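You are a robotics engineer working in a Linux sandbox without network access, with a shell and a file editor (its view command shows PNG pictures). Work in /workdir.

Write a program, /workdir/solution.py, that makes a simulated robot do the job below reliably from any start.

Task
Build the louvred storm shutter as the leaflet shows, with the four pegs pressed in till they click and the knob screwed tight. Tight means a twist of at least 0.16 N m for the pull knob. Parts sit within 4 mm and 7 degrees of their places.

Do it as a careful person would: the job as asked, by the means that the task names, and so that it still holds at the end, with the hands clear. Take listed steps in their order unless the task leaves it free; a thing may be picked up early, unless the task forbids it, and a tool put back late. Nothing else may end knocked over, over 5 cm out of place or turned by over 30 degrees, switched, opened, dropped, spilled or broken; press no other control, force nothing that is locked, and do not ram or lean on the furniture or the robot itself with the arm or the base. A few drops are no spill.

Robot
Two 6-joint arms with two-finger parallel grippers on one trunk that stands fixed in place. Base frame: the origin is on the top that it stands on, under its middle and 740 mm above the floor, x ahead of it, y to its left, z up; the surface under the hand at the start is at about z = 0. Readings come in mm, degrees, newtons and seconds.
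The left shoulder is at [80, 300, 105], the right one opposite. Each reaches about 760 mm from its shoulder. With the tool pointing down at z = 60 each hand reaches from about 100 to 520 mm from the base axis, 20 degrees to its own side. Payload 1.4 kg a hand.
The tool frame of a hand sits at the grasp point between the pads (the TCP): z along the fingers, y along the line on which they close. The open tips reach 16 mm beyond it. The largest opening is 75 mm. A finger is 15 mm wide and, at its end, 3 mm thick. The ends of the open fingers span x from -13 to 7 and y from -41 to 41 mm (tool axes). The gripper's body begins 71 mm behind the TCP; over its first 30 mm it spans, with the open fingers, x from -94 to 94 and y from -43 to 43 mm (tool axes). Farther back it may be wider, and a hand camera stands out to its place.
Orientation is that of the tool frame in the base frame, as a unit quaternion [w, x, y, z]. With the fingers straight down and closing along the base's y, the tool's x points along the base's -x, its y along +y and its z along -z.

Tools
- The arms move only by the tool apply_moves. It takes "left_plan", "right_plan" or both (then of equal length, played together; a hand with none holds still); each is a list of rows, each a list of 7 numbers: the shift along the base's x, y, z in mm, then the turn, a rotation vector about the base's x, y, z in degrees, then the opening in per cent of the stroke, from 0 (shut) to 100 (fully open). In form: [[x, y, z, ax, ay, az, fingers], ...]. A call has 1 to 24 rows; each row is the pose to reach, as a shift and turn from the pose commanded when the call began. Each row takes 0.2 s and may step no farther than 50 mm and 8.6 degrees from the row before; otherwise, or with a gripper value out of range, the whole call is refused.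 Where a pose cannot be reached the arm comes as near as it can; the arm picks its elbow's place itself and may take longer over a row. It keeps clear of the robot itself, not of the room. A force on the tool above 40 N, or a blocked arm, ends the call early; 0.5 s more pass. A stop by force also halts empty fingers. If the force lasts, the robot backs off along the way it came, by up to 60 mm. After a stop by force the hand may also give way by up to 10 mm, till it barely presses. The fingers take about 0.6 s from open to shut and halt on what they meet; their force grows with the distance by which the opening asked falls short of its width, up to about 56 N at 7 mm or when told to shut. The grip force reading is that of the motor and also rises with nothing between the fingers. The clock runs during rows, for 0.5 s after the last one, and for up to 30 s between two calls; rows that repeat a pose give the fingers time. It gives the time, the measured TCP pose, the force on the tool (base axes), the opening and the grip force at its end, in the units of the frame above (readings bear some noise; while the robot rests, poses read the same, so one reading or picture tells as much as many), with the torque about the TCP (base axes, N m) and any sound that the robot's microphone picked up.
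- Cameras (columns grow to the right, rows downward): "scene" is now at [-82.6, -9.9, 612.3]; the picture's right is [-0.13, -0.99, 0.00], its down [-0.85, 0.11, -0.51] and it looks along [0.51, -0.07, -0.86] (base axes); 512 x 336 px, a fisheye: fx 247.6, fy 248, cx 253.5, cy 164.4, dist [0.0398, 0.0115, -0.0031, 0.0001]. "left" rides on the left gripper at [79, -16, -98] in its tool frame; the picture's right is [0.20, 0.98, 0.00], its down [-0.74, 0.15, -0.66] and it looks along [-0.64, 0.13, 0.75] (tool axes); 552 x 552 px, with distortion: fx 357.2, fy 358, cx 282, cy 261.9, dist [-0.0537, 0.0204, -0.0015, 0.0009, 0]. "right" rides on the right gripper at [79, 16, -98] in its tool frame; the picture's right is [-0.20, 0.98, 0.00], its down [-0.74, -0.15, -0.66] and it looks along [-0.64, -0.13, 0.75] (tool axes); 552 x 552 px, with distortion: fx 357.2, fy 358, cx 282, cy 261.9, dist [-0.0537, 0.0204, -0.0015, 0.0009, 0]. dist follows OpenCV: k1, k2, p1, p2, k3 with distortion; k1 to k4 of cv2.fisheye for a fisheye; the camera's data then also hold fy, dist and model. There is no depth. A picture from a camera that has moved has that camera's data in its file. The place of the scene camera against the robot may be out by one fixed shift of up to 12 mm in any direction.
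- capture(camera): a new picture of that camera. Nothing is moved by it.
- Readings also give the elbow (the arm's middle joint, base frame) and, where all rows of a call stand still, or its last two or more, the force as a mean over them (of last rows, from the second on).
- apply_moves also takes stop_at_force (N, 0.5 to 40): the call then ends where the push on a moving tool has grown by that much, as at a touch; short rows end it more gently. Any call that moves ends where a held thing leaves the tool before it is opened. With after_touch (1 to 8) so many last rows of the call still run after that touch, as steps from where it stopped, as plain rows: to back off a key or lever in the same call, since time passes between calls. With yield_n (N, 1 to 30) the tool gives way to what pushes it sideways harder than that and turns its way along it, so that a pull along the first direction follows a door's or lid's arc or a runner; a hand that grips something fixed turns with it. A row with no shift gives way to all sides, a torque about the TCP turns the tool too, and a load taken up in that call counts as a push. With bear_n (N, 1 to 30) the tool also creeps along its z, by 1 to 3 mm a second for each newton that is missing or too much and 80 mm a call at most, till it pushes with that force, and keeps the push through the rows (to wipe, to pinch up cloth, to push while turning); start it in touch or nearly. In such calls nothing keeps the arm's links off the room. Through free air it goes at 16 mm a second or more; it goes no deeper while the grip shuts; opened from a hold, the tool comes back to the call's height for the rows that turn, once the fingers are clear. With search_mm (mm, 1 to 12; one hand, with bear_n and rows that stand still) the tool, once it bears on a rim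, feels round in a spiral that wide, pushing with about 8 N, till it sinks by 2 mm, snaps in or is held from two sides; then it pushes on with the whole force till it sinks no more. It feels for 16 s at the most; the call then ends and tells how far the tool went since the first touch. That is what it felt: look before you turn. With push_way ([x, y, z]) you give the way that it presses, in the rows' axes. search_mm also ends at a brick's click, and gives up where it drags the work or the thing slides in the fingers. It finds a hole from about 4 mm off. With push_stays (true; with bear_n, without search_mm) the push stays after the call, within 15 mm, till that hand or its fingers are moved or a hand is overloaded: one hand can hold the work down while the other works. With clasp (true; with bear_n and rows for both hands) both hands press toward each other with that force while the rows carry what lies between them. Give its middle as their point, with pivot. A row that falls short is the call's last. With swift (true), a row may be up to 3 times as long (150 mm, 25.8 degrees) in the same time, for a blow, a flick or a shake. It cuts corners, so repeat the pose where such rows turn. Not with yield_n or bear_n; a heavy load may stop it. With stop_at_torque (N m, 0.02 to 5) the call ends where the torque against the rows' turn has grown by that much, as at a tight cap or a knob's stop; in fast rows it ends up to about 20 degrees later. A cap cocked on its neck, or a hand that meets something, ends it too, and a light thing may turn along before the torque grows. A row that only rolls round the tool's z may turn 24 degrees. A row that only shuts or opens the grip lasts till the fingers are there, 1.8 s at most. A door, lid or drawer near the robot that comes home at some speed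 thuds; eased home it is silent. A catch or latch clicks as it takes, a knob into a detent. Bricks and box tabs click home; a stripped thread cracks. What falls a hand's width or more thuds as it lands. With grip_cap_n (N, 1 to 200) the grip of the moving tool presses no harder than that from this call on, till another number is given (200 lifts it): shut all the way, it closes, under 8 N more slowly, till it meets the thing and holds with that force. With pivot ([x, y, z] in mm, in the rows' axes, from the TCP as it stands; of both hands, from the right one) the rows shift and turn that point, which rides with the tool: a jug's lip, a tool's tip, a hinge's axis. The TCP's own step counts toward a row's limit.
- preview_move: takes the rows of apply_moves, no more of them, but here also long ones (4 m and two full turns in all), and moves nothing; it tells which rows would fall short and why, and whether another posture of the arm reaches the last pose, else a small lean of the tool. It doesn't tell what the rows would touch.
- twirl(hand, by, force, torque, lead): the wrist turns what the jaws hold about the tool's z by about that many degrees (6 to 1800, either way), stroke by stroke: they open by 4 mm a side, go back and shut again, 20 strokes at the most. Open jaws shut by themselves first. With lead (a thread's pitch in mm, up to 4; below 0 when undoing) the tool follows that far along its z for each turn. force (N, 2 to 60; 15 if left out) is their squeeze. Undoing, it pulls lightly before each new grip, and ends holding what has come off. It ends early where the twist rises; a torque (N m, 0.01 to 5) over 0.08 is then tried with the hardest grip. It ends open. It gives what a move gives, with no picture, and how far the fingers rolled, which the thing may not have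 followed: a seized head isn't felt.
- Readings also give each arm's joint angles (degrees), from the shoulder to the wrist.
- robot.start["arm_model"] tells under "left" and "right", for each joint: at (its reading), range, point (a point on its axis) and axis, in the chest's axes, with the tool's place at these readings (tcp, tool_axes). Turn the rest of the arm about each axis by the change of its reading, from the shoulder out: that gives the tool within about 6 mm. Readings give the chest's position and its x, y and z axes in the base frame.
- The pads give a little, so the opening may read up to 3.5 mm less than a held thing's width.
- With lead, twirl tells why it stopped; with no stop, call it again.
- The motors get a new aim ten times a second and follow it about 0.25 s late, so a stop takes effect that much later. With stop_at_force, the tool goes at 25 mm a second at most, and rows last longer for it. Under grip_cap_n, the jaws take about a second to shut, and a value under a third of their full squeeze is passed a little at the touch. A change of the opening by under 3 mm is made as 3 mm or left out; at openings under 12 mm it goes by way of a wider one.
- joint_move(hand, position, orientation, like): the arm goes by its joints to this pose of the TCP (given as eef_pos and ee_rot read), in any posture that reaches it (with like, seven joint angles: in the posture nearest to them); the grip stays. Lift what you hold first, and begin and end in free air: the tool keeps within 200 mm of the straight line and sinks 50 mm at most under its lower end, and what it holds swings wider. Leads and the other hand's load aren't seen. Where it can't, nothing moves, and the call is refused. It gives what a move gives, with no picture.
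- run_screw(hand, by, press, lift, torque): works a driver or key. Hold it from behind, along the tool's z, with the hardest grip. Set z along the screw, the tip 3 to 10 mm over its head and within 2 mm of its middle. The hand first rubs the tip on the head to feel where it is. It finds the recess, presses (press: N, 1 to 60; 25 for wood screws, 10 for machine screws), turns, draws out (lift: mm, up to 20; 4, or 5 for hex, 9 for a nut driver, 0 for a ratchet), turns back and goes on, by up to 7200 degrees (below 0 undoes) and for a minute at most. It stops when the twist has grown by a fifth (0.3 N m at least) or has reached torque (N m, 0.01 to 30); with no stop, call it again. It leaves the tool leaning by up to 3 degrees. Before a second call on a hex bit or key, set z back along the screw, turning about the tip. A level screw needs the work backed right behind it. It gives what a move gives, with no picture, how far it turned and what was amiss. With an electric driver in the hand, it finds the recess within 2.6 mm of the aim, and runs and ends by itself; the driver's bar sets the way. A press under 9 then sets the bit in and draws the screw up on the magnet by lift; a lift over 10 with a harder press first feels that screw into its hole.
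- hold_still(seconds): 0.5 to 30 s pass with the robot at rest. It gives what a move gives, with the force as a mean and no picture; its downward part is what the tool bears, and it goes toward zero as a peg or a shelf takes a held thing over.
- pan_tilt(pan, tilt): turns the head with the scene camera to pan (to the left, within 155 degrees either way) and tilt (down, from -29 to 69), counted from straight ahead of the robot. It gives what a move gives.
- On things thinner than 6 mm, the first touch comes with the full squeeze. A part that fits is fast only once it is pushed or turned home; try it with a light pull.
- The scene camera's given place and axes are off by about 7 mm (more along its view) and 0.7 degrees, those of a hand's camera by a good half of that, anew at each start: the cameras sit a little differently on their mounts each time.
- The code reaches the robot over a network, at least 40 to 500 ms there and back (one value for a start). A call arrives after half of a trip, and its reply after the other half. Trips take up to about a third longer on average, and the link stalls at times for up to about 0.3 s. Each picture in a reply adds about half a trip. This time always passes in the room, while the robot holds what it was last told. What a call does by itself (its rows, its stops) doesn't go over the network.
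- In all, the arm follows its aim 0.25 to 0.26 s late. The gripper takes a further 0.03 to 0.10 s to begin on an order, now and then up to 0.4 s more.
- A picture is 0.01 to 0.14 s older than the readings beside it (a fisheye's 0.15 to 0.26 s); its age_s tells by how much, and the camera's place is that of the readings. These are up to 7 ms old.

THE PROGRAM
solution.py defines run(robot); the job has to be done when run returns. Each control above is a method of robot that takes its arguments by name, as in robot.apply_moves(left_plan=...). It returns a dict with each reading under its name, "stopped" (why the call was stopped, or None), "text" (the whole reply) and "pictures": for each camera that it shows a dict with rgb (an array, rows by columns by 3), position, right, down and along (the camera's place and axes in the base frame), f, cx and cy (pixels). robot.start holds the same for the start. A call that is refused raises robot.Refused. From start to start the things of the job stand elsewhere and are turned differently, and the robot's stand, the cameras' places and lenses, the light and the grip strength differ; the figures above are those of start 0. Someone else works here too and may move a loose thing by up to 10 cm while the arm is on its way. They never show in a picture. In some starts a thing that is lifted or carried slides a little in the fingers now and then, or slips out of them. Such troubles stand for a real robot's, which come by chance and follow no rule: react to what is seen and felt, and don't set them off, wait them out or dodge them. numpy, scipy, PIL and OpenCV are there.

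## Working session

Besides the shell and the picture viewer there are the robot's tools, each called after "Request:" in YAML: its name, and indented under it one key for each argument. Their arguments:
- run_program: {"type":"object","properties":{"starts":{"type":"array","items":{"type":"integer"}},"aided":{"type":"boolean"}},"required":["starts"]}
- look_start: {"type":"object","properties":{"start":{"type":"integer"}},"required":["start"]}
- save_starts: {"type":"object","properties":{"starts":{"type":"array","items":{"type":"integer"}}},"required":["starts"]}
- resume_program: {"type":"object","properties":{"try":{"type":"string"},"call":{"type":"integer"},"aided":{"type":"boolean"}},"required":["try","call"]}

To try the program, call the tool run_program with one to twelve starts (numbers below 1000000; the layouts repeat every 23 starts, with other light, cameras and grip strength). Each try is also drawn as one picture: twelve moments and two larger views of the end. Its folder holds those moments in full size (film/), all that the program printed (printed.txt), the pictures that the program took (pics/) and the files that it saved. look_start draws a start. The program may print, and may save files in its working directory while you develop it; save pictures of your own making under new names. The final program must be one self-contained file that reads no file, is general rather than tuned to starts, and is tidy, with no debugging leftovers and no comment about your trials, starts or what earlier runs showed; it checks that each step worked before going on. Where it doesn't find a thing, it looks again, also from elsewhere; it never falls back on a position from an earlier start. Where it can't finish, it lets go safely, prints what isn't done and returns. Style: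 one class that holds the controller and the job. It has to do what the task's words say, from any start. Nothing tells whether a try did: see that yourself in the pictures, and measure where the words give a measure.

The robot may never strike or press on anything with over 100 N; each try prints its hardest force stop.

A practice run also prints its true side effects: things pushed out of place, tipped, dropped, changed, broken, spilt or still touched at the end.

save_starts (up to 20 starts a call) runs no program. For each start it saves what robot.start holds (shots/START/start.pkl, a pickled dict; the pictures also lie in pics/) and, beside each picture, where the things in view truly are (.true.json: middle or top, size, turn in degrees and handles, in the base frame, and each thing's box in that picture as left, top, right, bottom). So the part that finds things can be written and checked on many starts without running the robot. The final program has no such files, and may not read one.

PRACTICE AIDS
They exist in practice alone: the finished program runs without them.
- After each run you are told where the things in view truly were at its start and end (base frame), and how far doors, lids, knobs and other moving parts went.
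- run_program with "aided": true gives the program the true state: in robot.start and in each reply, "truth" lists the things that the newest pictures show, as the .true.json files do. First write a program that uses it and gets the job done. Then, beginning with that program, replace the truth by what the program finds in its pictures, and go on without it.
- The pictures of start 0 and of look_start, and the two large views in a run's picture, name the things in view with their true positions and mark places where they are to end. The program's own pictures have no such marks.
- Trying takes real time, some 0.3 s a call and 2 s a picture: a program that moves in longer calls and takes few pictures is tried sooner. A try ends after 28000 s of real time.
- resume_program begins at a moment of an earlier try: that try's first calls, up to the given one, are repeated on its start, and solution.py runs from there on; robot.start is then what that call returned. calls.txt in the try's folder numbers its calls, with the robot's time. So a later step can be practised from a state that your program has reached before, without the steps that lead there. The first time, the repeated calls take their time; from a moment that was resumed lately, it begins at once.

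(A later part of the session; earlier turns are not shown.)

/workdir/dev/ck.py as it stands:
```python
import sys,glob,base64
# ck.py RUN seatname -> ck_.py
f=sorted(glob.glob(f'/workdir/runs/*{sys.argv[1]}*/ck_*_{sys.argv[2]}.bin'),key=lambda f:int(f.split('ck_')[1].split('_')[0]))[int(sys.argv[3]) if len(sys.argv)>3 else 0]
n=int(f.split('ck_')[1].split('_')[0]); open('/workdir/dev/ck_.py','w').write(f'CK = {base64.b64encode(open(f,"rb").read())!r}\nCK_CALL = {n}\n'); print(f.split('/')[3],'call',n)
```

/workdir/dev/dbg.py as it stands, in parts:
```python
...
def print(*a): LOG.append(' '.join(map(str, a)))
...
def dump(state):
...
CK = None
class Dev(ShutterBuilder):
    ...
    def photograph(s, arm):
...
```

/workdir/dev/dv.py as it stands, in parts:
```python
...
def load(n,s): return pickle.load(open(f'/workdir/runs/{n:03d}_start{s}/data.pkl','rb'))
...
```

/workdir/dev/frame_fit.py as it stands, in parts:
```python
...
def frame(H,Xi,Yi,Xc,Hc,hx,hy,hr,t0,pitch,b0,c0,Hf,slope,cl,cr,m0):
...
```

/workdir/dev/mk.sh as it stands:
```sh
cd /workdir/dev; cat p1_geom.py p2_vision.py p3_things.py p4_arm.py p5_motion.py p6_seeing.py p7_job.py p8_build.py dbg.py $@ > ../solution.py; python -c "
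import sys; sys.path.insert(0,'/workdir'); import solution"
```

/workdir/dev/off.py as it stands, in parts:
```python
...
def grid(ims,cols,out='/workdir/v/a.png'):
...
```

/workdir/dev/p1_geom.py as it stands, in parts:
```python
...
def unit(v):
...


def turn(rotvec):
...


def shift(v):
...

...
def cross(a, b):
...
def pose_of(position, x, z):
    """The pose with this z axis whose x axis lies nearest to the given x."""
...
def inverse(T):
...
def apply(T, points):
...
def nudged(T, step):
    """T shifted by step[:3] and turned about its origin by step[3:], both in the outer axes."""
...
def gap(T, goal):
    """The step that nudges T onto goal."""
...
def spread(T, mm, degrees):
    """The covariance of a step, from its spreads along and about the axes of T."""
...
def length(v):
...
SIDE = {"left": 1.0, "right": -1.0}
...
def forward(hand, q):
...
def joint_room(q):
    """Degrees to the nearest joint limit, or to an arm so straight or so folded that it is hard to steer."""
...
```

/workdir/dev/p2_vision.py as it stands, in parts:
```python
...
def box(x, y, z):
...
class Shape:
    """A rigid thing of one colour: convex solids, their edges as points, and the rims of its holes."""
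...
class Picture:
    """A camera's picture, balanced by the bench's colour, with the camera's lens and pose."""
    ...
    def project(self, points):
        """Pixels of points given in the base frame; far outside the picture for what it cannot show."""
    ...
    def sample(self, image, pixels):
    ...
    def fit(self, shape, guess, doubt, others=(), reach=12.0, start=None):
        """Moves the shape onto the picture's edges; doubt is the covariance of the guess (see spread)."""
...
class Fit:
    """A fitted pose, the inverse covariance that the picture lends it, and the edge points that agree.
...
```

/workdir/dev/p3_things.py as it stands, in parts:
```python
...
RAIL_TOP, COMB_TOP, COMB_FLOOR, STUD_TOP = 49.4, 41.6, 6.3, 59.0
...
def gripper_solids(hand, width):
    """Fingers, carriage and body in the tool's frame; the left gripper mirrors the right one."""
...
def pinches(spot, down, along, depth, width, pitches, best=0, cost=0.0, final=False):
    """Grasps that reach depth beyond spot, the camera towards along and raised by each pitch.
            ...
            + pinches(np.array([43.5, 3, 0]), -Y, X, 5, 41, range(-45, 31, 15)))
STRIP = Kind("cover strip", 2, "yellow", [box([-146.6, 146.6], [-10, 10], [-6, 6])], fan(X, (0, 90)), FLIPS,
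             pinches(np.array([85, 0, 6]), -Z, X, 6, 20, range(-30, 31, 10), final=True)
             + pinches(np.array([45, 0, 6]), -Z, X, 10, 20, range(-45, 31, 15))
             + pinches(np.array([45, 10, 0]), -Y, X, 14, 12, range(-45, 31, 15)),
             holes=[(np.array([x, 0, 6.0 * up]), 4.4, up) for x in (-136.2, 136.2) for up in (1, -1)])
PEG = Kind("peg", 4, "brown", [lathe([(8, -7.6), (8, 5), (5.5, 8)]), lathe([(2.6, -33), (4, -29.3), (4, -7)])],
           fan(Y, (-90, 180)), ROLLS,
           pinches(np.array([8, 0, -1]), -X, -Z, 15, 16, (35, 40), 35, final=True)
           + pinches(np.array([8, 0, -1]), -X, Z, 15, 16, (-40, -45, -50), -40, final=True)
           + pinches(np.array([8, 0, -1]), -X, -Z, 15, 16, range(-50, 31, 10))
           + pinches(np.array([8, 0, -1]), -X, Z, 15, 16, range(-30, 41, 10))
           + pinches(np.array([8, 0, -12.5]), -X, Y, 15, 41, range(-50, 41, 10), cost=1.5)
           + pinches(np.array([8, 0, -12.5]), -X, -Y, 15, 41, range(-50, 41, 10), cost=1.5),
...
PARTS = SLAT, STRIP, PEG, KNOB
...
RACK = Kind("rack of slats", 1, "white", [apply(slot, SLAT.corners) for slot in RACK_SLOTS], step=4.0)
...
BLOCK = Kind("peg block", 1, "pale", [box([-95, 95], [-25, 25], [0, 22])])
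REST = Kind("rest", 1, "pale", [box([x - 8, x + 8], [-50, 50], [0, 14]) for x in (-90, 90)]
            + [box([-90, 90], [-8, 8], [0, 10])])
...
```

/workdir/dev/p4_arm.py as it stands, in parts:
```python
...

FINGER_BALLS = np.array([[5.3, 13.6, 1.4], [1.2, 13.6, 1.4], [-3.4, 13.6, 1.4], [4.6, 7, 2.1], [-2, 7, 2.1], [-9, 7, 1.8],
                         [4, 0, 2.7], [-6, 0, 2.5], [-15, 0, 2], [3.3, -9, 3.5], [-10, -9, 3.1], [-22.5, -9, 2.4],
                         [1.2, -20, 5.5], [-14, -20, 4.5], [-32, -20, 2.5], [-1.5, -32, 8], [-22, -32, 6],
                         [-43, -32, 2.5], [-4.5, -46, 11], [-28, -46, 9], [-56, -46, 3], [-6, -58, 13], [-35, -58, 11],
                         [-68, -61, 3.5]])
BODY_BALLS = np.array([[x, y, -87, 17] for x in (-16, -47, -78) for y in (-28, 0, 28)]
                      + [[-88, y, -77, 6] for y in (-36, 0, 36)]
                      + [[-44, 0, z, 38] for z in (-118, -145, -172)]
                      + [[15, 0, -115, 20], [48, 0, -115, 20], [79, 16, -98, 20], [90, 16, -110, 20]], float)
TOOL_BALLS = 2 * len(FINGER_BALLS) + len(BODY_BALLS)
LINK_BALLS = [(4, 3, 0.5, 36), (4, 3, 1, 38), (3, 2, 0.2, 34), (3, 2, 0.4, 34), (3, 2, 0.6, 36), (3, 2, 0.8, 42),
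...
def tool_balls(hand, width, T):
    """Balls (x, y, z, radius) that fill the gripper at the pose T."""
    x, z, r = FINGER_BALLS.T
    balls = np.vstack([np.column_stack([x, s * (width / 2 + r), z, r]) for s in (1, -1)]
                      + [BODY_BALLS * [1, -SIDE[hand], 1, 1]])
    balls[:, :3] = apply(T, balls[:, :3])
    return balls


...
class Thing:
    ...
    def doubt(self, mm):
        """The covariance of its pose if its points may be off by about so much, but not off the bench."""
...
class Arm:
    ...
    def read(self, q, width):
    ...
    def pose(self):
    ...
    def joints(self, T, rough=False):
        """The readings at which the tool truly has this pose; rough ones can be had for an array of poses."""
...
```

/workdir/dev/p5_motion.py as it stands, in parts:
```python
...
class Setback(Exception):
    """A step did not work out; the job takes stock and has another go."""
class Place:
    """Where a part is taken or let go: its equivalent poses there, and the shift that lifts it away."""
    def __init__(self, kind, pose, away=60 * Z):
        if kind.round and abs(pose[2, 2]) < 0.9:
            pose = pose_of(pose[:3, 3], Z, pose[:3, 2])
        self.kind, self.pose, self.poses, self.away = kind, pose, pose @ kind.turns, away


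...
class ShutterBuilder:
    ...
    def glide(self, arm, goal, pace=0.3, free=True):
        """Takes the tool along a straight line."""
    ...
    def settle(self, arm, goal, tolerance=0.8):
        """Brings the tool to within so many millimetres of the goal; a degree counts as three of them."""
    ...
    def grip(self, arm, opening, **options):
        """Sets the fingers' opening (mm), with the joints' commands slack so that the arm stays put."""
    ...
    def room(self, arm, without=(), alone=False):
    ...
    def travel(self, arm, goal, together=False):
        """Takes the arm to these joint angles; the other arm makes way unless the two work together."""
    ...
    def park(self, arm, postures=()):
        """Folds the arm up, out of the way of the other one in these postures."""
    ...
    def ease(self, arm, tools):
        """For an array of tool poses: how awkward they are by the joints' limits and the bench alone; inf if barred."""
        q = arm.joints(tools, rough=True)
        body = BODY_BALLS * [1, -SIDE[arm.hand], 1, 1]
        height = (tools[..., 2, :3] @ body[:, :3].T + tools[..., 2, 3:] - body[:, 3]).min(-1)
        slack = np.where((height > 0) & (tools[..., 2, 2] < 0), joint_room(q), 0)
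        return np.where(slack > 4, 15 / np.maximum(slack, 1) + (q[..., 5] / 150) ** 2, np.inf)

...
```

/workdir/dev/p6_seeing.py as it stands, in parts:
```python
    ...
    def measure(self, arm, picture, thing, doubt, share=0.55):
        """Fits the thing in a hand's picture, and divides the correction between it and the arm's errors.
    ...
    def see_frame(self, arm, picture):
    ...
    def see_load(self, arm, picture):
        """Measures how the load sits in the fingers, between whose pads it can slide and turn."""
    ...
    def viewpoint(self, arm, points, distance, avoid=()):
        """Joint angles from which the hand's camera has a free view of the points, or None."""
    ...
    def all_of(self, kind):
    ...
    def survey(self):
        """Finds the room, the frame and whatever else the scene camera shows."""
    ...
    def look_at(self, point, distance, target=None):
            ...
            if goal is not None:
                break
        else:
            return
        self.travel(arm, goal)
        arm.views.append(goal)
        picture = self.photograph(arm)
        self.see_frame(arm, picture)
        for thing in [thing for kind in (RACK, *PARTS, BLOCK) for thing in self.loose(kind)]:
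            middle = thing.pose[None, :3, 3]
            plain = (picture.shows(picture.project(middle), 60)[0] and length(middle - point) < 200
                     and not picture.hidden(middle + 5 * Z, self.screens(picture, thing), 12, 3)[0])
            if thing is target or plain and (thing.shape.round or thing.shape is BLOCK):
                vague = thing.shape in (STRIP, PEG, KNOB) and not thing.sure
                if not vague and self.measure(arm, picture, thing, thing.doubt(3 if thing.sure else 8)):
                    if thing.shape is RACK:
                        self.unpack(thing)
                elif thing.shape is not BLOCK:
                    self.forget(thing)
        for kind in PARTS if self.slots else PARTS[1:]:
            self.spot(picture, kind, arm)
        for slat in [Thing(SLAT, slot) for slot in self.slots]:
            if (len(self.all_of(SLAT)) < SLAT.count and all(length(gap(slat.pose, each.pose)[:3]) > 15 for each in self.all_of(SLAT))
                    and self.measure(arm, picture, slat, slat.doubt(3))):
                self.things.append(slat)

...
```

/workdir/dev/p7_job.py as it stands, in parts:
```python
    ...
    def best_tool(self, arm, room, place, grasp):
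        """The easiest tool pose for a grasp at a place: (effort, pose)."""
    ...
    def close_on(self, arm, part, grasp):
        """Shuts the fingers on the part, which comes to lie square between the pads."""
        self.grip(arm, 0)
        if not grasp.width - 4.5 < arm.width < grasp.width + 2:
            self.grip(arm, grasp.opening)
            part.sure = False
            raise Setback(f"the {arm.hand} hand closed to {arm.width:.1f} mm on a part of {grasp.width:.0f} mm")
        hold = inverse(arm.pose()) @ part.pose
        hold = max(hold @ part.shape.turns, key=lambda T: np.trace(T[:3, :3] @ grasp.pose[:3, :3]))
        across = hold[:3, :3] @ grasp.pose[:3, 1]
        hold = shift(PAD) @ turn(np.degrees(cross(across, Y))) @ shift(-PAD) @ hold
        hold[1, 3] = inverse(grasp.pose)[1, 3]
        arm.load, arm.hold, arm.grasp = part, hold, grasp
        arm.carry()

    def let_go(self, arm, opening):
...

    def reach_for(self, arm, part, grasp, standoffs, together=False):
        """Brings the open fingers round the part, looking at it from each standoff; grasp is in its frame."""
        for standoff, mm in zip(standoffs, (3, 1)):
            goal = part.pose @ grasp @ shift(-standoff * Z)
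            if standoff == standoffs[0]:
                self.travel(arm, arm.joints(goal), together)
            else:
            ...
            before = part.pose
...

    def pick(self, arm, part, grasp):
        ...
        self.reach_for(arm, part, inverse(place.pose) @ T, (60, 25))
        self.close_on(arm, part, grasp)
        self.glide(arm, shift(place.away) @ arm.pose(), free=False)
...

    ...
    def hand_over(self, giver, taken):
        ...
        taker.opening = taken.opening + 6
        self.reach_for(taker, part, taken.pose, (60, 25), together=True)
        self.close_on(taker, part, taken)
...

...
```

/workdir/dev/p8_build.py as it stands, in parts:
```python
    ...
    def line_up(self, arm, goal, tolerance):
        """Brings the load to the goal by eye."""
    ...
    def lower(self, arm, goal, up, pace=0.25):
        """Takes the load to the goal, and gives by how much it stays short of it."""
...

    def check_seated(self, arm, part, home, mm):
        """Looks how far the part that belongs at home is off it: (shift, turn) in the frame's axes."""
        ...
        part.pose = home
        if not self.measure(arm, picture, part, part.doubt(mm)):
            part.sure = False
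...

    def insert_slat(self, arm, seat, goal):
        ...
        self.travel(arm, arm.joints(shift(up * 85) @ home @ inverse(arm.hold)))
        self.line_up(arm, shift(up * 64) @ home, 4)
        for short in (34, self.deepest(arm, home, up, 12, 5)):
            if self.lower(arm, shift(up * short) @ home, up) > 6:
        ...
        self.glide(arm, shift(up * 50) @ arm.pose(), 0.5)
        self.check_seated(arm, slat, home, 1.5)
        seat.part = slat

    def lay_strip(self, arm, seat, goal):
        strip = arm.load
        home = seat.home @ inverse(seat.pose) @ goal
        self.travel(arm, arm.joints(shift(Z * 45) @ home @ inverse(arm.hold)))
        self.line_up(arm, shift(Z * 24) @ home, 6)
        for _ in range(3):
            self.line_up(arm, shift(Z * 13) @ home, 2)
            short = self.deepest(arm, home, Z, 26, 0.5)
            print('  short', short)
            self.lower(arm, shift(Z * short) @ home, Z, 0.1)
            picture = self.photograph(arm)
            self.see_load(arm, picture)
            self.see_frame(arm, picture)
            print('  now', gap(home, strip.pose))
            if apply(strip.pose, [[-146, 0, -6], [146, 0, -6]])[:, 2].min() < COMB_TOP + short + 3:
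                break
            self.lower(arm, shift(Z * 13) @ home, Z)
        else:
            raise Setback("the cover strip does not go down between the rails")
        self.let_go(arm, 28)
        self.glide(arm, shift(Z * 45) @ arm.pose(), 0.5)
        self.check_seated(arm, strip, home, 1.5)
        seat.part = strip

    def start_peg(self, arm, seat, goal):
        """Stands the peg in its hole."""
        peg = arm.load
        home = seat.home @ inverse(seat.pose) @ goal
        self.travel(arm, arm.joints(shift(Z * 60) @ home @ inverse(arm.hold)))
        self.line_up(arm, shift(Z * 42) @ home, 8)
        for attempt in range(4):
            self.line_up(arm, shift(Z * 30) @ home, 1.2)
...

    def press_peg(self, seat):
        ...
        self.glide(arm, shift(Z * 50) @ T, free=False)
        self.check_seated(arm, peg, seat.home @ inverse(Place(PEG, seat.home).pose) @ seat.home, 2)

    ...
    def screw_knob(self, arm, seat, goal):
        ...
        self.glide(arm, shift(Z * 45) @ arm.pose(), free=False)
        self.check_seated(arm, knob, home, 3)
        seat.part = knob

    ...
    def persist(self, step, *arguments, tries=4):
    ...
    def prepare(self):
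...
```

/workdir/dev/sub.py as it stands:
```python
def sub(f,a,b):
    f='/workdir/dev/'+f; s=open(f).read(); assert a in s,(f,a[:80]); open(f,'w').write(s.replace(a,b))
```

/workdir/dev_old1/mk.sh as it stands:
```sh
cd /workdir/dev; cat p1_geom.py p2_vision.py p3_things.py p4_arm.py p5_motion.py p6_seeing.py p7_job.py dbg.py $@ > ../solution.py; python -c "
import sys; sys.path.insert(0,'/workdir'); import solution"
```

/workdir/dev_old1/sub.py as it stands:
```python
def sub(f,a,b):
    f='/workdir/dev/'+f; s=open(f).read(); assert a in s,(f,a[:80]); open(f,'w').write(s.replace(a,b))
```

```bash
cd /workdir/dev; python - <<'E'
from off import *
st={e['n']:e for e in pickle.load(open('/workdir/runs/022_start16/store.pkl','rb'))}
for n,q in ((47,[20.2,34.,97.8,58.5,126.,-81.1]),(50,[20.4,30.3,104.5,53.2,130.1,-84.])):
    e=st[n]; T=forward('right',np.array(q))@inverse(forward('right',e['q']))@e['tool']
    print(T[:3]); print(apply(T,box([-94],[-44,37],[-70.8])))
    print([ (m['name'],m['fit'][:3,2]) for m in e['meas']])
E
```

```text
[[   0.17   -0.98    0.12  439.74]
 [  -0.79   -0.2    -0.57 -295.71]
 [   0.59    0.01   -0.81   24.32]]
[[ 458.74 -171.53   26.35]
 [ 379.46 -188.11   26.84]]
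[('peg', array([-0.19,  0.98, -0.02]))]
[[   0.19   -0.97    0.17  432.93]
 [  -0.75   -0.26   -0.61 -305.52]
 [   0.64   -0.01   -0.77   30.4 ]]
[[ 445.41 -180.6    25.54]
 [ 367.12 -201.34   24.6 ]]
[('peg', array([-0.24,  0.97, -0.03]))]
```

```bash
cd /workdir/dev; python - <<'E'
from off import *
st={e['n']:e for e in pickle.load(open('/workdir/runs/022_start16/store.pkl','rb'))}
for n in (43,44,45,46,47):
    e=st[n]
    print(n,'cam',e['pose'][:3,3])
    for m in e['meas']:
        if m['name']=='peg': print('   ',apply(m['fit'],[0,0,-12.5])-[8,4,0], m['fit'][:3,2])
# block seen in 44, 46: free fit of camera from known block pose
B=shift([293+8,-295+4,0])
for n in (43,44,46,47):
    e=st[n]; p=Picture(e['data'],e['pose'],e['balance'])
    oth=[(Shape('dark',gripper_solids('right',round(e['width'])),2.),e['tool'])]
    S=Shape('pale',BLOCK.solids,2.,holes=[(np.array([x,0,22.]),4.4,1) for x in (-69,-23,23,69)])
    fs=[p.fit(S,B,spread(B,8,1.),oth,20,nudged(B,np.r_[np.random.normal(0,5,3),0,0,0])) for _ in range(20)]
    f=max(fs,key=Fit.worth); print(n,'block',f.count,round(f.share,2),gap(B,f.pose))
E
```

```text
43 cam [ 275.15 -392.85  205.82]
    [ 262.54 -412.71    8.82] [ 0.63 -0.78 -0.02]
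44 cam [ 429.88 -319.02  205.86]
    [ 498.8  -275.82    8.64] [-0.77 -0.64 -0.03]
    [ 435.92 -319.79    8.83] [-0.2   0.98 -0.02]
45 cam [ 472.85 -105.4   205.27]
    [469.17 -94.05   8.26] [-0.43 -0.9  -0.01]
46 cam [ 420.33 -276.16  191.89]
    [ 434.99 -319.91    8.51] [-0.19  0.98 -0.02]
47 cam [ 423.91 -293.98  165.1 ]
    [ 435.32 -319.43    8.47] [-0.19  0.98 -0.02]
43 block 132 0.58 [ 0.82 -2.07  1.65 -0.12 -0.08  0.1 ]
44 block 127 0.72 [ 0.18 -1.15  1.89  0.22 -0.04  0.37]
46 block 112 0.7 [ 0.02 -1.29  1.86 -0.05  0.13  0.44]
47 block 80 0.67 [-0.53 -0.43  1.23  0.04 -0.01  0.26]
```

```bash
cd /workdir/dev; head -20 grip_ba.py | cut -c1-220; ls /workdir/runs | tr '\n' ' '; ls /workdir/runs/015*/ | head -100 | tr '\n' ' '; grep -n -i "hand" /workdir/runs/015*/log.txt | head
```

```text
from dv import *
from scipy.optimize import least_squares
# gripper line model, right hand; owner +1/-1 = finger, 0 = body
MOUNT=shift([78.6,16.3,-97.9]); u,_,v=np.linalg.svd(np.array([[-0.203,-0.7384,-0.6432],[0.9792,-0.1531,-0.1333],[0,-0.6568,0.754]])); MOUNT[:3,:3]=u@v
M=np.diag([1,-1,1,1.]); Mc=np.diag([-1,1,1,1.])
def mount(h): return MOUNT if h=='right' else M@MOUNT@Mc
data=[]
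for s in range(23):
    d=start(s)
    for h in HANDS: data.append((f'{s}{h}',h,d[h+'_width'],d['pictures'][h]))
for s in shots(5)[:10]: data.append((f'22{s["cam"]}',s['cam'],s['read'][s['cam']+'_width'],s['pic']))
for s in shots(4)[:8]: data.append((f'13{s["cam"]}',s['cam'],s['read'][s['cam']+'_width'],s['pic']))
if __name__=='__main__':
    # points picked in the picture at 56.1 mm, set on known planes
    pic=Picture(shots(5)[3]['pic'],shift([0,-4.3,0])@MOUNT)
    def at(Xz,Yz,axis,val):
        r=pic.rays([[551-(Xz/3-.33),551-(Yz/3-.33)]])[0]; e=pic.pose[:3,3]; return e+r*(val-e[axis])/r[axis]
    w=28.05
    print('A far',[at(*p,1,w)-[0,w,0] for p in [(404,243),(470,570),(520,810),(545,930)]])
    print('B far',[at(*p,1,-w)+[0,w,0] for p in [(927,345),(950,630),(979,900),(1003,965)]])
003_start10 004_start13 005_start22 006_start13 006_start20 007_start20 008_start10 009_start12 009_start7 010_start12 010_start7 011_start1 011_start22 011_start8 012_start20 013_start20 014_start20 015_start13 016_start23 016_start24 016_start25 016_start26 016_start27 016_start28 016_start29 016_start30 016_start31 016_start32 016_start33 016_start34 017_start35 017_start36 017_start37 017_start38 017_start39 017_start40 017_start41 017_start42 017_start43 017_start44 017_start45 018_start16 019_start16 020_start16 021_start16 022_start16 calls.txt d001.jpg d002.jpg d003.jpg d004.jpg d005.jpg d006.jpg d007.jpg d008.jpg d009.jpg d010.jpg d011.jpg d012.jpg d013.jpg d014.jpg d015.jpg d016.jpg d017.jpg d018.jpg d019.jpg d020.jpg d021.jpg d022.jpg d023.jpg d024.jpg d025.jpg d026.jpg d027.jpg d028.jpg d029.jpg d030.jpg d031.jpg d032.jpg d033.jpg d034.jpg film film.png log.txt moves.txt pics printed.txt solution.py store.pkl texts.txt 117:    arm = self.hand_over(arm, seat)
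118:  File "solution.py", line 1064, in hand_over
122:    raise Setback("the hands find no place to meet")
123:<run_path>.Setback: the hands find no place to meet
```

```bash
cd /workdir/dev; python ck.py 022 coverstrip1; cat > x12.py <<'E'
class Dev(Dev):
    def build(s):
        L, R = s.arms; out = []
        for x, w in ((X, 34), (-X, 34), (-Z, 34), (X, 0), (X, 75)):
            T = pose_of([330, -40, 130], x, -Y)
            q = L.joints(T)
            if not joint_room(q) > 2: print('skip', x, q); continue
            L.opening = w
            s.travel(L, q)
            pts = apply(T, box([-100, 20], [0], [-130, 15]))
            used = []
            for k in range(2):
                g = s.viewpoint(R, pts, 290, used); used.append(g)
                try: s.travel(R, g, together=True)
                except Setback as e: print(e); continue
                p = s.photograph(R); s.see_frame(R, p)
                out.append((s.store[-1]['data'], p.pose, L.pose(), L.width))
            s.park(R)
        pickle.dump(out, open('side.pkl', 'wb'))
E
sh mk.sh ck_.py x12.py
```

```text
022_start16 call 28
```

Request:
resume_program:
  try: "022_start16"
  call: 28

```text
start 16: the program ran to its end; ended at 229 s after 41 calls; force stops 0; side effects: none; picture: runs/023_start16/film.png
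truly, at the start (base frame, mm): louvre slat middle [369.0, 521.0, 29.0], turned -114.0 degrees; louvre slat middle [356.0, 492.0, 29.0], turned -114.0 degrees; louvre slat middle [344.0, 464.0, 29.0], turned -114.0 degrees; louvre slat middle [331.0, 436.0, 29.0], turned -114.0 degrees; louvre slat middle [318.0, 407.0, 29.0], turned -114.0 degrees; louvre slat middle [306.0, 379.0, 29.0], turned -114.0 degrees; louvre slat middle [293.0, 351.0, 29.0], turned -114.0 degrees; cover strip middle [286.0, -169.0, 20.0], turned -3.0 degrees; cover strip middle [283.0, -223.0, 20.0], turned -3.0 degrees; shutter peg middle [261.0, -411.0, 8.0], turned 129.0 degrees; shutter peg middle [495.0, -276.0, 8.0], turned -51.0 degrees; shutter peg middle [432.0, -320.0, 8.0], turned -15.0 degrees; shutter peg middle [468.0, -95.0, 8.0], turned 154.0 degrees; pull knob middle [487.0, -390.0, 14.0], turned 19.0 degrees; peg block middle [293.0, -295.0, 11.0], turned -90.0 degrees; bead rest middle [285.0, -196.0, 7.0], turned -93.0 degrees
truly, at the end (base frame, mm): louvre slat middle [369.0, 521.0, 29.0], turned -114.0 degrees; louvre slat middle [356.0, 492.0, 29.0], turned -114.0 degrees; louvre slat middle [344.0, 464.0, 29.0], turned -114.0 degrees; louvre slat middle [331.0, 436.0, 29.0], turned -114.0 degrees; louvre slat middle [318.0, 407.0, 29.0], turned -114.0 degrees; louvre slat middle [306.0, 379.0, 29.0], turned -114.0 degrees; louvre slat middle [293.0, 351.0, 29.0], turned -114.0 degrees; cover strip middle [286.0, -169.0, 20.0], turned -3.0 degrees; cover strip middle [283.0, -223.0, 20.0], turned -3.0 degrees; shutter peg middle [261.0, -411.0, 8.0], turned 129.0 degrees; shutter peg middle [495.0, -276.0, 8.0], turned -51.0 degrees; shutter peg middle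 [432.0, -320.0, 8.0], turned -15.0 degrees; shutter peg middle [468.0, -95.0, 8.0], turned 154.0 degrees; pull knob middle [487.0, -390.0, 14.0], turned 19.0 degrees; shutter frame middle [313.0, 90.0, 30.0], turned -90.0 degrees; bead rest middle [285.0, -196.0, 7.0], turned -93.0 degrees
END t 228.5
```

```bash
cd /workdir/dev; cat > t19.py <<'E'
from off import *
out=pickle.load(open('/workdir/runs/023_start16/side.pkl','rb')); ims=[]
for data,cam,T,w in out[:6]:
    p=Picture(data,cam); im=np.clip((data['rgb'][...,::-1]/255.)**.55*290,0,255).astype(np.uint8).copy()
    for so in gripper_solids('left',w):
        cv2.polylines(im,[cv2.convexHull((p.project(apply(T,so))*8).astype(np.int32))],True,(0,255,0),1,cv2.LINE_AA,3)
    ims.append(im[::-1,::-1][150:].copy())
print(len(out)); grid(ims,3)
E
python t19.py; cat /workdir/runs/023_start16/log.txt | cut -c1-100
```

```text
10
   #8 r frame ok n492 0.89/0.9 x1 d [-2.2  0.3 -1.  -0.   0.1  0.1] 0.2s
   #9 r frame ok n591 0.72/0.7 x2 d [ 0.6  0.1 -0.5 -0.1 -0.1 -0.1] 0.3s
   #10 r frame ok n525 0.68/0.7 x2 d [ 0.4  0.2  1.1  0.1  0.  -0. ] 0.4s
   #11 r frame ok n457 0.76/0.8 x2 d [-1.2  0.6 -0.3  0.1  0.4 -0. ] 0.4s
   #12 r frame ok n438 0.76/0.8 x2 d [ 1.1 -0.7 -0.3 -0.1 -0.1 -0.1] 0.3s
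   #13 r frame ok n248 0.77/0.7 x2 d [-1.9 -0.6 -1.7 -0.1  0.2  0.1] 0.2s
   #14 r frame ok n538 0.89/0.9 x1 d [-0.1 -0.5 -0.  -0.  -0.   0. ] 0.1s
   #15 r frame ok n612 0.74/0.7 x1 d [ 0.2 -0.4 -0.7 -0.1  0.1 -0.1] 0.1s
   #16 r frame ok n409 0.88/0.8 x1 d [ 0.  -0.   0.4  0.  -0.1  0. ] 0.1s
   #17 r frame ok n584 0.72/0.7 x1 d [-0.2 -0.2 -0.7 -0.1  0.1 -0. ] 0.2s
END t 228.5
```

View /workdir/v/a.png

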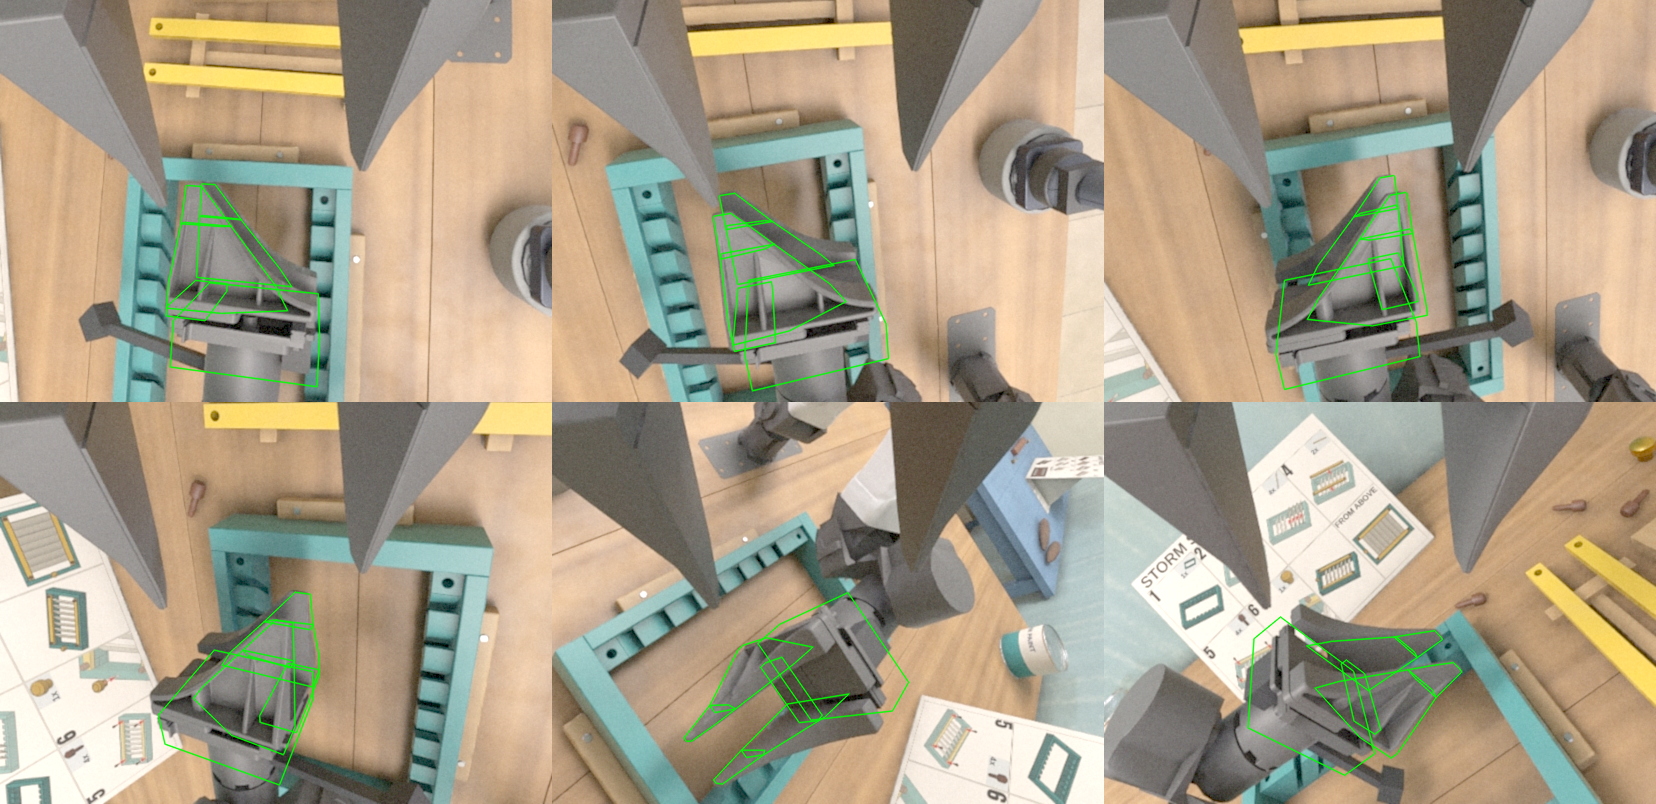

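```bash
cd /workdir/dev; cat > t19.py <<'E'
from off import *
out=pickle.load(open('/workdir/runs/023_start16/side.pkl','rb')); ims=[]
def rect(i,ax,val,ur,vr,k=4):
    data,cam,T,w=out[i]; p=Picture(data,cam); eye=apply(inverse(T),cam[:3,3])
    U,V=np.meshgrid(np.arange(*ur,1/k),np.arange(*vr,1/k)); 
    val=val(w,eye); P=np.stack([U,U*0+val,V],-1) if ax==1 else np.stack([U*0+val,U,V],-1) if ax==0 else np.stack([U,V,U*0+val],-1)
    im=p.sample(np.clip((data['rgb'][...,::-1]/255.)**.6*330,0,255).astype(np.float32),p.project(apply(T,P))).astype(np.uint8)
    for u in range(-200,200,10): cv2.line(im,(int((u-ur[0])*k),0),(int((u-ur[0])*k),2000),(0,255,0) if u%50==0 else (255,200,0),1) if u%20==0 or u%50==0 else 0
    for v in range(-200,200,10): cv2.line(im,(0,int((v-vr[0])*k)),(2000,int((v-vr[0])*k)),(0,255,0) if v%50==0 else (255,200,0),1) if v%20==0 or v%50==0 else 0
    cv2.putText(im,f'{i} w{w:.0f} pl{val:.0f} eye{eye.round()}',(3,18),0,.55,(0,0,255),2); return im
ims=[rect(0,1,lambda w,e:-np.sign(e[1])*w/2,(-110,30),(-110,25)),rect(2,1,lambda w,e:-np.sign(e[1])*w/2,(-110,30),(-110,25)),rect(4,0,lambda w,e:-94,(-70,70),(-110,25))]
grid(ims,3)
E
python t19.py
```

```text
(no output)
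```

View /workdir/v/a.png

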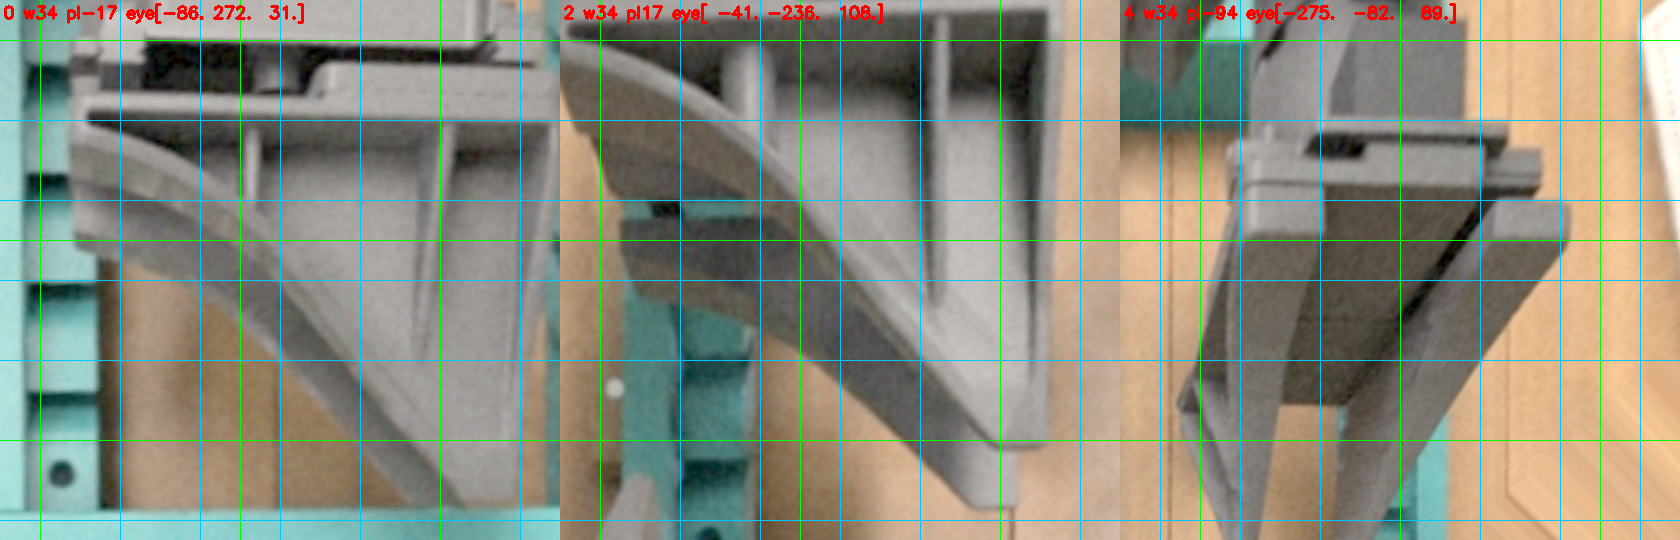

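```bash
cd /workdir/dev; python - <<'E'
from sub import sub
s=open('p4_arm.py').read()
a=s.index('FINGER_BALLS = '); b=s.index('TOOL_BALLS = ')
s=s[:a]+'''FINGER_BALLS = np.array(
    [[x, r, z, r] for x, z, r in (
        (5.3, 13.6, 1.4), (1.2, 13.6, 1.4), (-3.4, 13.6, 1.4), (4.6, 7, 2.1), (-2, 7, 2.1), (-9, 7, 1.8), (4, 0, 2.7),
        (-6, 0, 2.5), (-15, 0, 2), (3.3, -9, 3.5), (-10, -9, 3.1), (-22.5, -9, 2.8), (1.2, -20, 5.5), (-14, -20, 4.5),
        (-31, -21, 4), (-1.5, -32, 8), (-22, -32, 6), (-44, -35, 5.5), (-4.5, -46, 11), (-28, -46, 9), (-57, -45, 7),
        (-6, -58, 13), (-35, -58, 11), (-71, -54, 9))] + [[-89, y, -57, 5] for y in (7, 18)])
BODY_BALLS = np.array([[x, y, -87, 17] for x in (-16, -47, -78) for y in (-28, 0, 28)]
                      + [[-44, 0, z, 38] for z in (-118, -145, -172)]
                      + [[15, 0, -115, 12], [48, 8, -107, 10], [80, 16, -99, 16], [90, 16, -110, 14]], float)
'''+s[b:]
s=s.replace('''    x, z, r = FINGER_BALLS.T
    balls = np.vstack([np.column_stack([x, s * (width / 2 + r), z, r]) for s in (1, -1)]
                      + [BODY_BALLS * [1, -SIDE[hand], 1, 1]])
''','''    finger = FINGER_BALLS + [0, width / 2, 0, 0]
    balls = np.vstack([finger, finger * [1, -1, 1, 1], BODY_BALLS * [1, -SIDE[hand], 1, 1]])
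''')
open('p4_arm.py','w').write(s)
E
cat >> t19.py <<'E'
ims=[]
for i in (0,2,5):
    data,cam,T,w=out[i]; p=Picture(data,cam); im=cv2.resize(np.clip((data['rgb'][...,::-1]/255.)**.55*290,0,255).astype(np.uint8),None,fx=2,fy=2,interpolation=cv2.INTER_CUBIC)
    for b in tool_balls('left',w,T):
        c=p.project(b[:3])*2+.5; r=b[3]*714/apply(inverse(cam),b[:3])[2]
        cv2.circle(im,tuple((c*8).astype(int).tolist()),int(r*8),(0,255,0),1,cv2.LINE_AA,3)
    c=(p.project(apply(T,[0,0,-70]))*2).astype(int); im=cv2.copyMakeBorder(im,300,300,300,300,0)
    ims.append(im[c[1]+50:c[1]+550,c[0]+20:c[0]+580][::-1,::-1].copy())
grid(ims,3)
E
python t19.py
```

```text
(no output)
```

View /workdir/v/a.png

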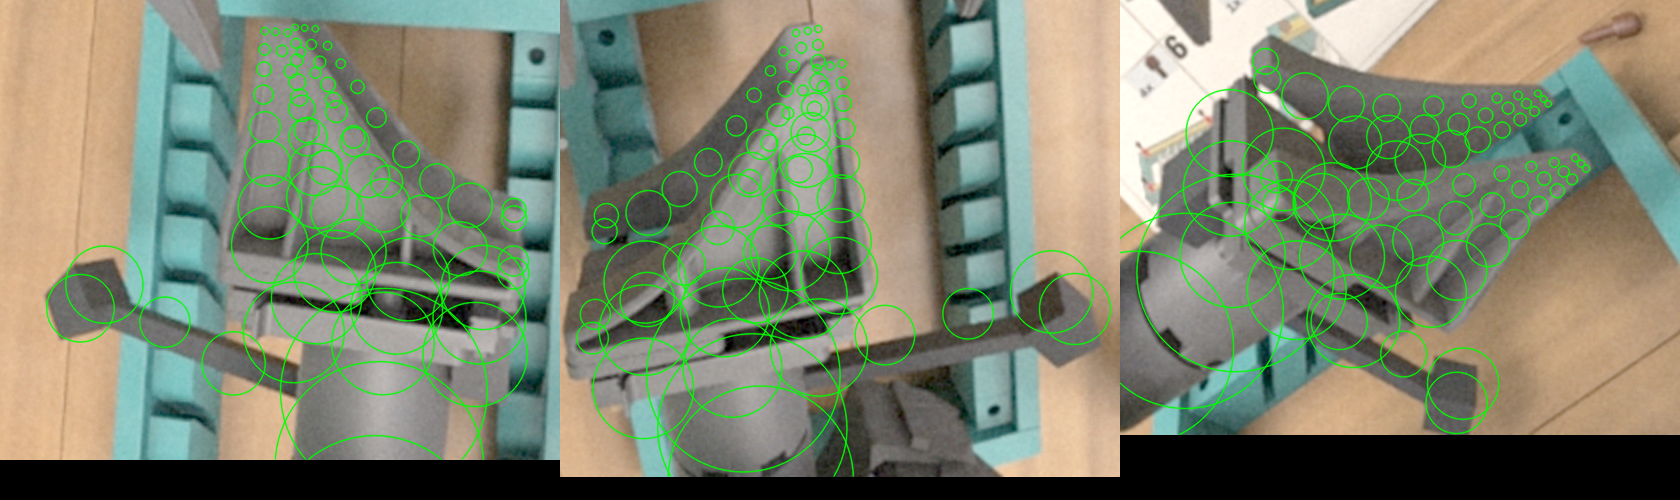

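```bash
cd /workdir/dev; python - <<'E'
from sub import sub
sub('p4_arm.py','[[15, 0, -115, 12], [48, 8, -107, 10], [80, 16, -99, 16], [90, 16, -110, 14]]','[[15, 4, -117, 11], [48, 10, -112, 11], [86, 17, -107, 19]]')
sub('p5_motion.py','''        body = BODY_BALLS * [1, -SIDE[arm.hand], 1, 1]
''','''        body = tool_balls(arm.hand, 30, np.eye(4))
        body = body[body[:, 2] < -50]
''')
sub('p5_motion.py','pose = pose_of(pose[:3, 3], Z, pose[:3, 2])\n','pose = pose_of(pose[:3, 3], Z, pose[:3, 2] * [1, 1, 0])\n        elif kind.round:\n            pose = pose_of(pose[:3, 3], X, pose[2, 2] * Z)\n')
sub('p3_things.py','''box([-146.6, 146.6], [-10, 10], [-6, 6])''','''box([-147, 147], [-10.2, 10.2], [-6.1, 6.1])''')
sub('p3_things.py','''pinches(np.array([85, 0, 6]), -Z, X, 6, 20''','''pinches(np.array([85, 0, 6]), -Z, X, 5.5, 20''')
sub('p3_things.py','''np.array([x, 0, 6.0 * up]), 4.4, up)''','''np.array([x, 0, 6.1 * up]), 4.5, up)''')
sub('p3_things.py','''15, 16, (35, 40), 35, final=True)''','''15, 16, (30, 35), 35, final=True)''')
sub('p3_things.py','''-X, -Z, 15, 16, range(-50, 31, 10))''','''-X, -Z, 15, 16, range(-50, 21, 10))''')
sub('p3_things.py','''-X, Z, 15, 16, range(-30, 41, 10))''','''-X, Z, 15, 16, range(-30, 31, 10))''')
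sub('p3_things.py','''range(-50, 41, 10), cost=1.5)''','''range(-50, 31, 10), cost=1.5)''')
sub('p7_job.py','''        if not grasp.width - 4.5 < arm.width < grasp.width + 2:
            self.grip(arm, grasp.opening)
            part.sure = False
            raise Setback(f"the {arm.hand} hand closed to {arm.width:.1f} mm on a part of {grasp.width:.0f} mm")
''','''        if not grasp.width - 4.5 < arm.width < grasp.width + 2:
            print('  closed to', arm.width)
            self.grip(arm, grasp.opening)
            part.sure = False
            raise Setback(f"the {arm.hand} hand missed the {part.shape.name}")
''')
s=open('p7_job.py').read()
a=s.index('    def reach_for('); b=s.index('        self.close_on(arm, part, grasp)')
s=s[:a]+'''    def reach_for(self, arm, part, T, together=False):
        """Brings the open fingers round the part; their pose T follows it as it is seen from ever nearer."""
        self.travel(arm, arm.joints(T @ shift(-60 * Z)), together)
        for mm, standoff, pace in ((3, 25, 0.6), (1, 0, 0.3)):
            before = part.pose
            if not self.measure(arm, self.photograph(arm), part, part.doubt(mm)):
                part.sure = False
                raise Setback(f"the {part.shape.name} is not where it was")
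            step = gap(before, part.pose) * ([1, 1, 1, 0, 0, 1] if part.shape.round else 1)
            T = nudged(before, step) @ inverse(before) @ T
            self.glide(arm, T @ shift(-standoff * Z), pace)
        if length(gap(arm.pose(), T)[:3]) > 7:
            arm.barred.append(arm.q)
            part.sure = False
            raise Setback(f"something is in the way of the {arm.hand} hand")
        self.settle(arm, T, 1.0)

    def pick(self, arm, part, grasp):
        place = Place(part.shape, part.pose)
        arm.opening = grasp.opening
        self.reach_for(arm, part, self.best_tool(arm, self.room(arm, [part], alone=True), place, grasp)[1])
'''+s[b:]
s=s.replace("self.reach_for(taker, part, taken.pose, (60, 25), together=True)","self.reach_for(taker, part, part.pose @ taken.pose, together=True)")
open('p7_job.py','w').write(s)
s=open('p8_build.py').read()
a=s.index('    def lay_strip('); b=s.index('    def start_peg(')
s=s[:a]+'''    def lay_strip(self, arm, seat, goal):
        """Sets the strip's near end down, draws it against the end rail, and then lowers the far end."""
        strip, home = arm.load, seat.home @ inverse(seat.pose) @ goal
        near = home[:3, 0] * np.sign(inverse(arm.hold)[0, 3])
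        inward = unit((self.frame.pose[:3, 3] - home[:3, 3]) * [1, 1, 0])
        heel = shift(home[:3, 3] + 147 * near - 6 * Z)

        def staged(rise, ahead, aside, lean):
            return shift(rise * Z + ahead * near + aside * inward) @ heel @ turn(cross(Z, near) * lean) @ inverse(heel) @ home

        self.travel(arm, arm.joints(staged(40, -5, 3, 3) @ inverse(arm.hold)))
        for _ in range(3):
            self.line_up(arm, staged(18, -5, 3, 3), 3)
            for stage in ((1.5, -5, 3, 3), (1.5, 4, 2.5, 3), (2, 3.5, 2.5, -0.7), (2, 2, 0.3, -0.7)):
                self.lower(arm, staged(*stage), Z, 0.15)
            picture = self.photograph(arm)
            self.see_load(arm, picture)
            self.see_frame(arm, picture)
            ends = apply(strip.pose @ inverse(home), heel[:3, 3] - np.outer([0, 294], near))
            print('  now', gap(home, strip.pose), ends[:, 2])
            if (ends[:, 2] < [RAIL_TOP - 2, RAIL_TOP - 3.5]).all():
                break
            self.lower(arm, staged(18, 0, 3, 3), Z)
        else:
            raise Setback("the cover strip does not go down between the rails")
        self.let_go(arm, 28)
        self.glide(arm, shift(45 * Z + 25 * near) @ arm.pose(), 0.5)
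        self.check_seated(arm, strip, home, spread(home, [2, 2, 0.3], [0.3, 0.1, 0.5]))
        seat.part = strip

'''+s[b:]
s=s.replace("def check_seated(self, arm, part, home, mm):","def check_seated(self, arm, part, home, doubt):").replace("self.measure(arm, picture, part, part.doubt(mm)):","self.measure(arm, picture, part, doubt):")
s=s.replace("check_seated(arm, slat, home, 1.5)","check_seated(arm, slat, home, slat.doubt(1.5))").replace("@ home, 4)\n        seat.part = peg","@ home, spread(home, [1, 1, 5], 2))\n        seat.part = peg")
s=s.replace("self.check_seated(arm, peg, seat.home @ inverse(Place(PEG, seat.home).pose) @ seat.home, 2)","self.check_seated(arm, peg, seat.home, spread(seat.home, [0.5, 0.5, 2], 1))")
s=s.replace("self.check_seated(arm, knob, home, 3)","self.check_seated(arm, knob, home, spread(home, [1, 1, 3], 2))")
open('p8_build.py','w').write(s)
sub('p6_seeing.py','(RACK, *PARTS, BLOCK)','(RACK, *PARTS, BLOCK, REST)')
sub('p6_seeing.py','(thing.shape.round or thing.shape is BLOCK)','(thing.shape.round or thing.shape in (BLOCK, REST))')
sub('p6_seeing.py','elif thing.shape is not BLOCK:','elif thing.shape not in (BLOCK, REST):')
E
cat > x11.py <<'E'
class Dev(Dev):
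    def build(s):
        if not CK: s.prepare()
        for seat in s.seats[7:]:
            if seat.name == 'peg 1' and not s.all_of(REST): s.survey()
            if not seat.part: s.persist(s.fill, seat, tries=2)
E
sh mk.sh ck_.py x11.py
```

```text
(no output)
```

Request:
resume_program:
  try: "022_start16"
  call: 28

```text
start 16: the program ran to its end; ended at 639 s after 287 calls; force stops 0; side effects: shutter peg3 is still touched; picture: runs/024_start16/film.png
truly, at the start (base frame, mm): louvre slat middle [369.0, 521.0, 29.0], turned -114.0 degrees; louvre slat middle [356.0, 492.0, 29.0], turned -114.0 degrees; louvre slat middle [344.0, 464.0, 29.0], turned -114.0 degrees; louvre slat middle [331.0, 436.0, 29.0], turned -114.0 degrees; louvre slat middle [318.0, 407.0, 29.0], turned -114.0 degrees; louvre slat middle [306.0, 379.0, 29.0], turned -114.0 degrees; louvre slat middle [293.0, 351.0, 29.0], turned -114.0 degrees; cover strip middle [286.0, -169.0, 20.0], turned -3.0 degrees; cover strip middle [283.0, -223.0, 20.0], turned -3.0 degrees; shutter peg middle [261.0, -411.0, 8.0], turned 129.0 degrees; shutter peg middle [495.0, -276.0, 8.0], turned -51.0 degrees; shutter peg middle [432.0, -320.0, 8.0], turned -15.0 degrees; shutter peg middle [468.0, -95.0, 8.0], turned 154.0 degrees; pull knob middle [487.0, -390.0, 14.0], turned 19.0 degrees; peg block middle [293.0, -295.0, 11.0], turned -90.0 degrees; bead rest middle [285.0, -196.0, 7.0], turned -93.0 degrees
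truly, at the end (base frame, mm): louvre slat middle [369.0, 521.0, 29.0], turned -114.0 degrees; louvre slat middle [356.0, 492.0, 29.0], turned -114.0 degrees; louvre slat middle [344.0, 464.0, 29.0], turned -114.0 degrees; louvre slat middle [331.0, 436.0, 29.0], turned -114.0 degrees; louvre slat middle [318.0, 407.0, 29.0], turned -114.0 degrees; louvre slat middle [306.0, 379.0, 29.0], turned -114.0 degrees; louvre slat middle [293.0, 351.0, 29.0], turned -114.0 degrees; cover strip middle [402.0, 90.0, 48.0], turned 90.0 degrees; cover strip middle [226.0, 90.0, 48.0], turned 90.0 degrees; shutter peg middle [403.0, -47.0, 53.0], turned 134.0 degrees; shutter peg middle [401.0, 226.0, 48.0], turned -135.0 degrees; shutter peg middle [407.0, -49.0, 94.0], turned 165.0 degrees; shutter frame middle [313.0, 90.0, 30.0], turned -90.0 degrees; bead rest middle [285.0, -196.0, 7.0], turned -93.0 degrees; slat holder middle [331.0, 436.0, 11.0], turned -114.0 degrees; peg block middle [293.0, -295.0, 11.0], turned -90.0 degrees
lution.py", line 1641, in start_peg
    self.line_up(arm, shift(Z * 30) @ home, 1.2)
    ~~~~~~~~~~~~^^^^^^^^^^^^^^^^^^^^^^^^^^^^^^^^
  File "solution.py", line 1564, in line_up
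    raise Setback(f"the {arm.load.shape.name} does not line up")
<run_path>.Setback: the peg does not line up

END t 638.5
```

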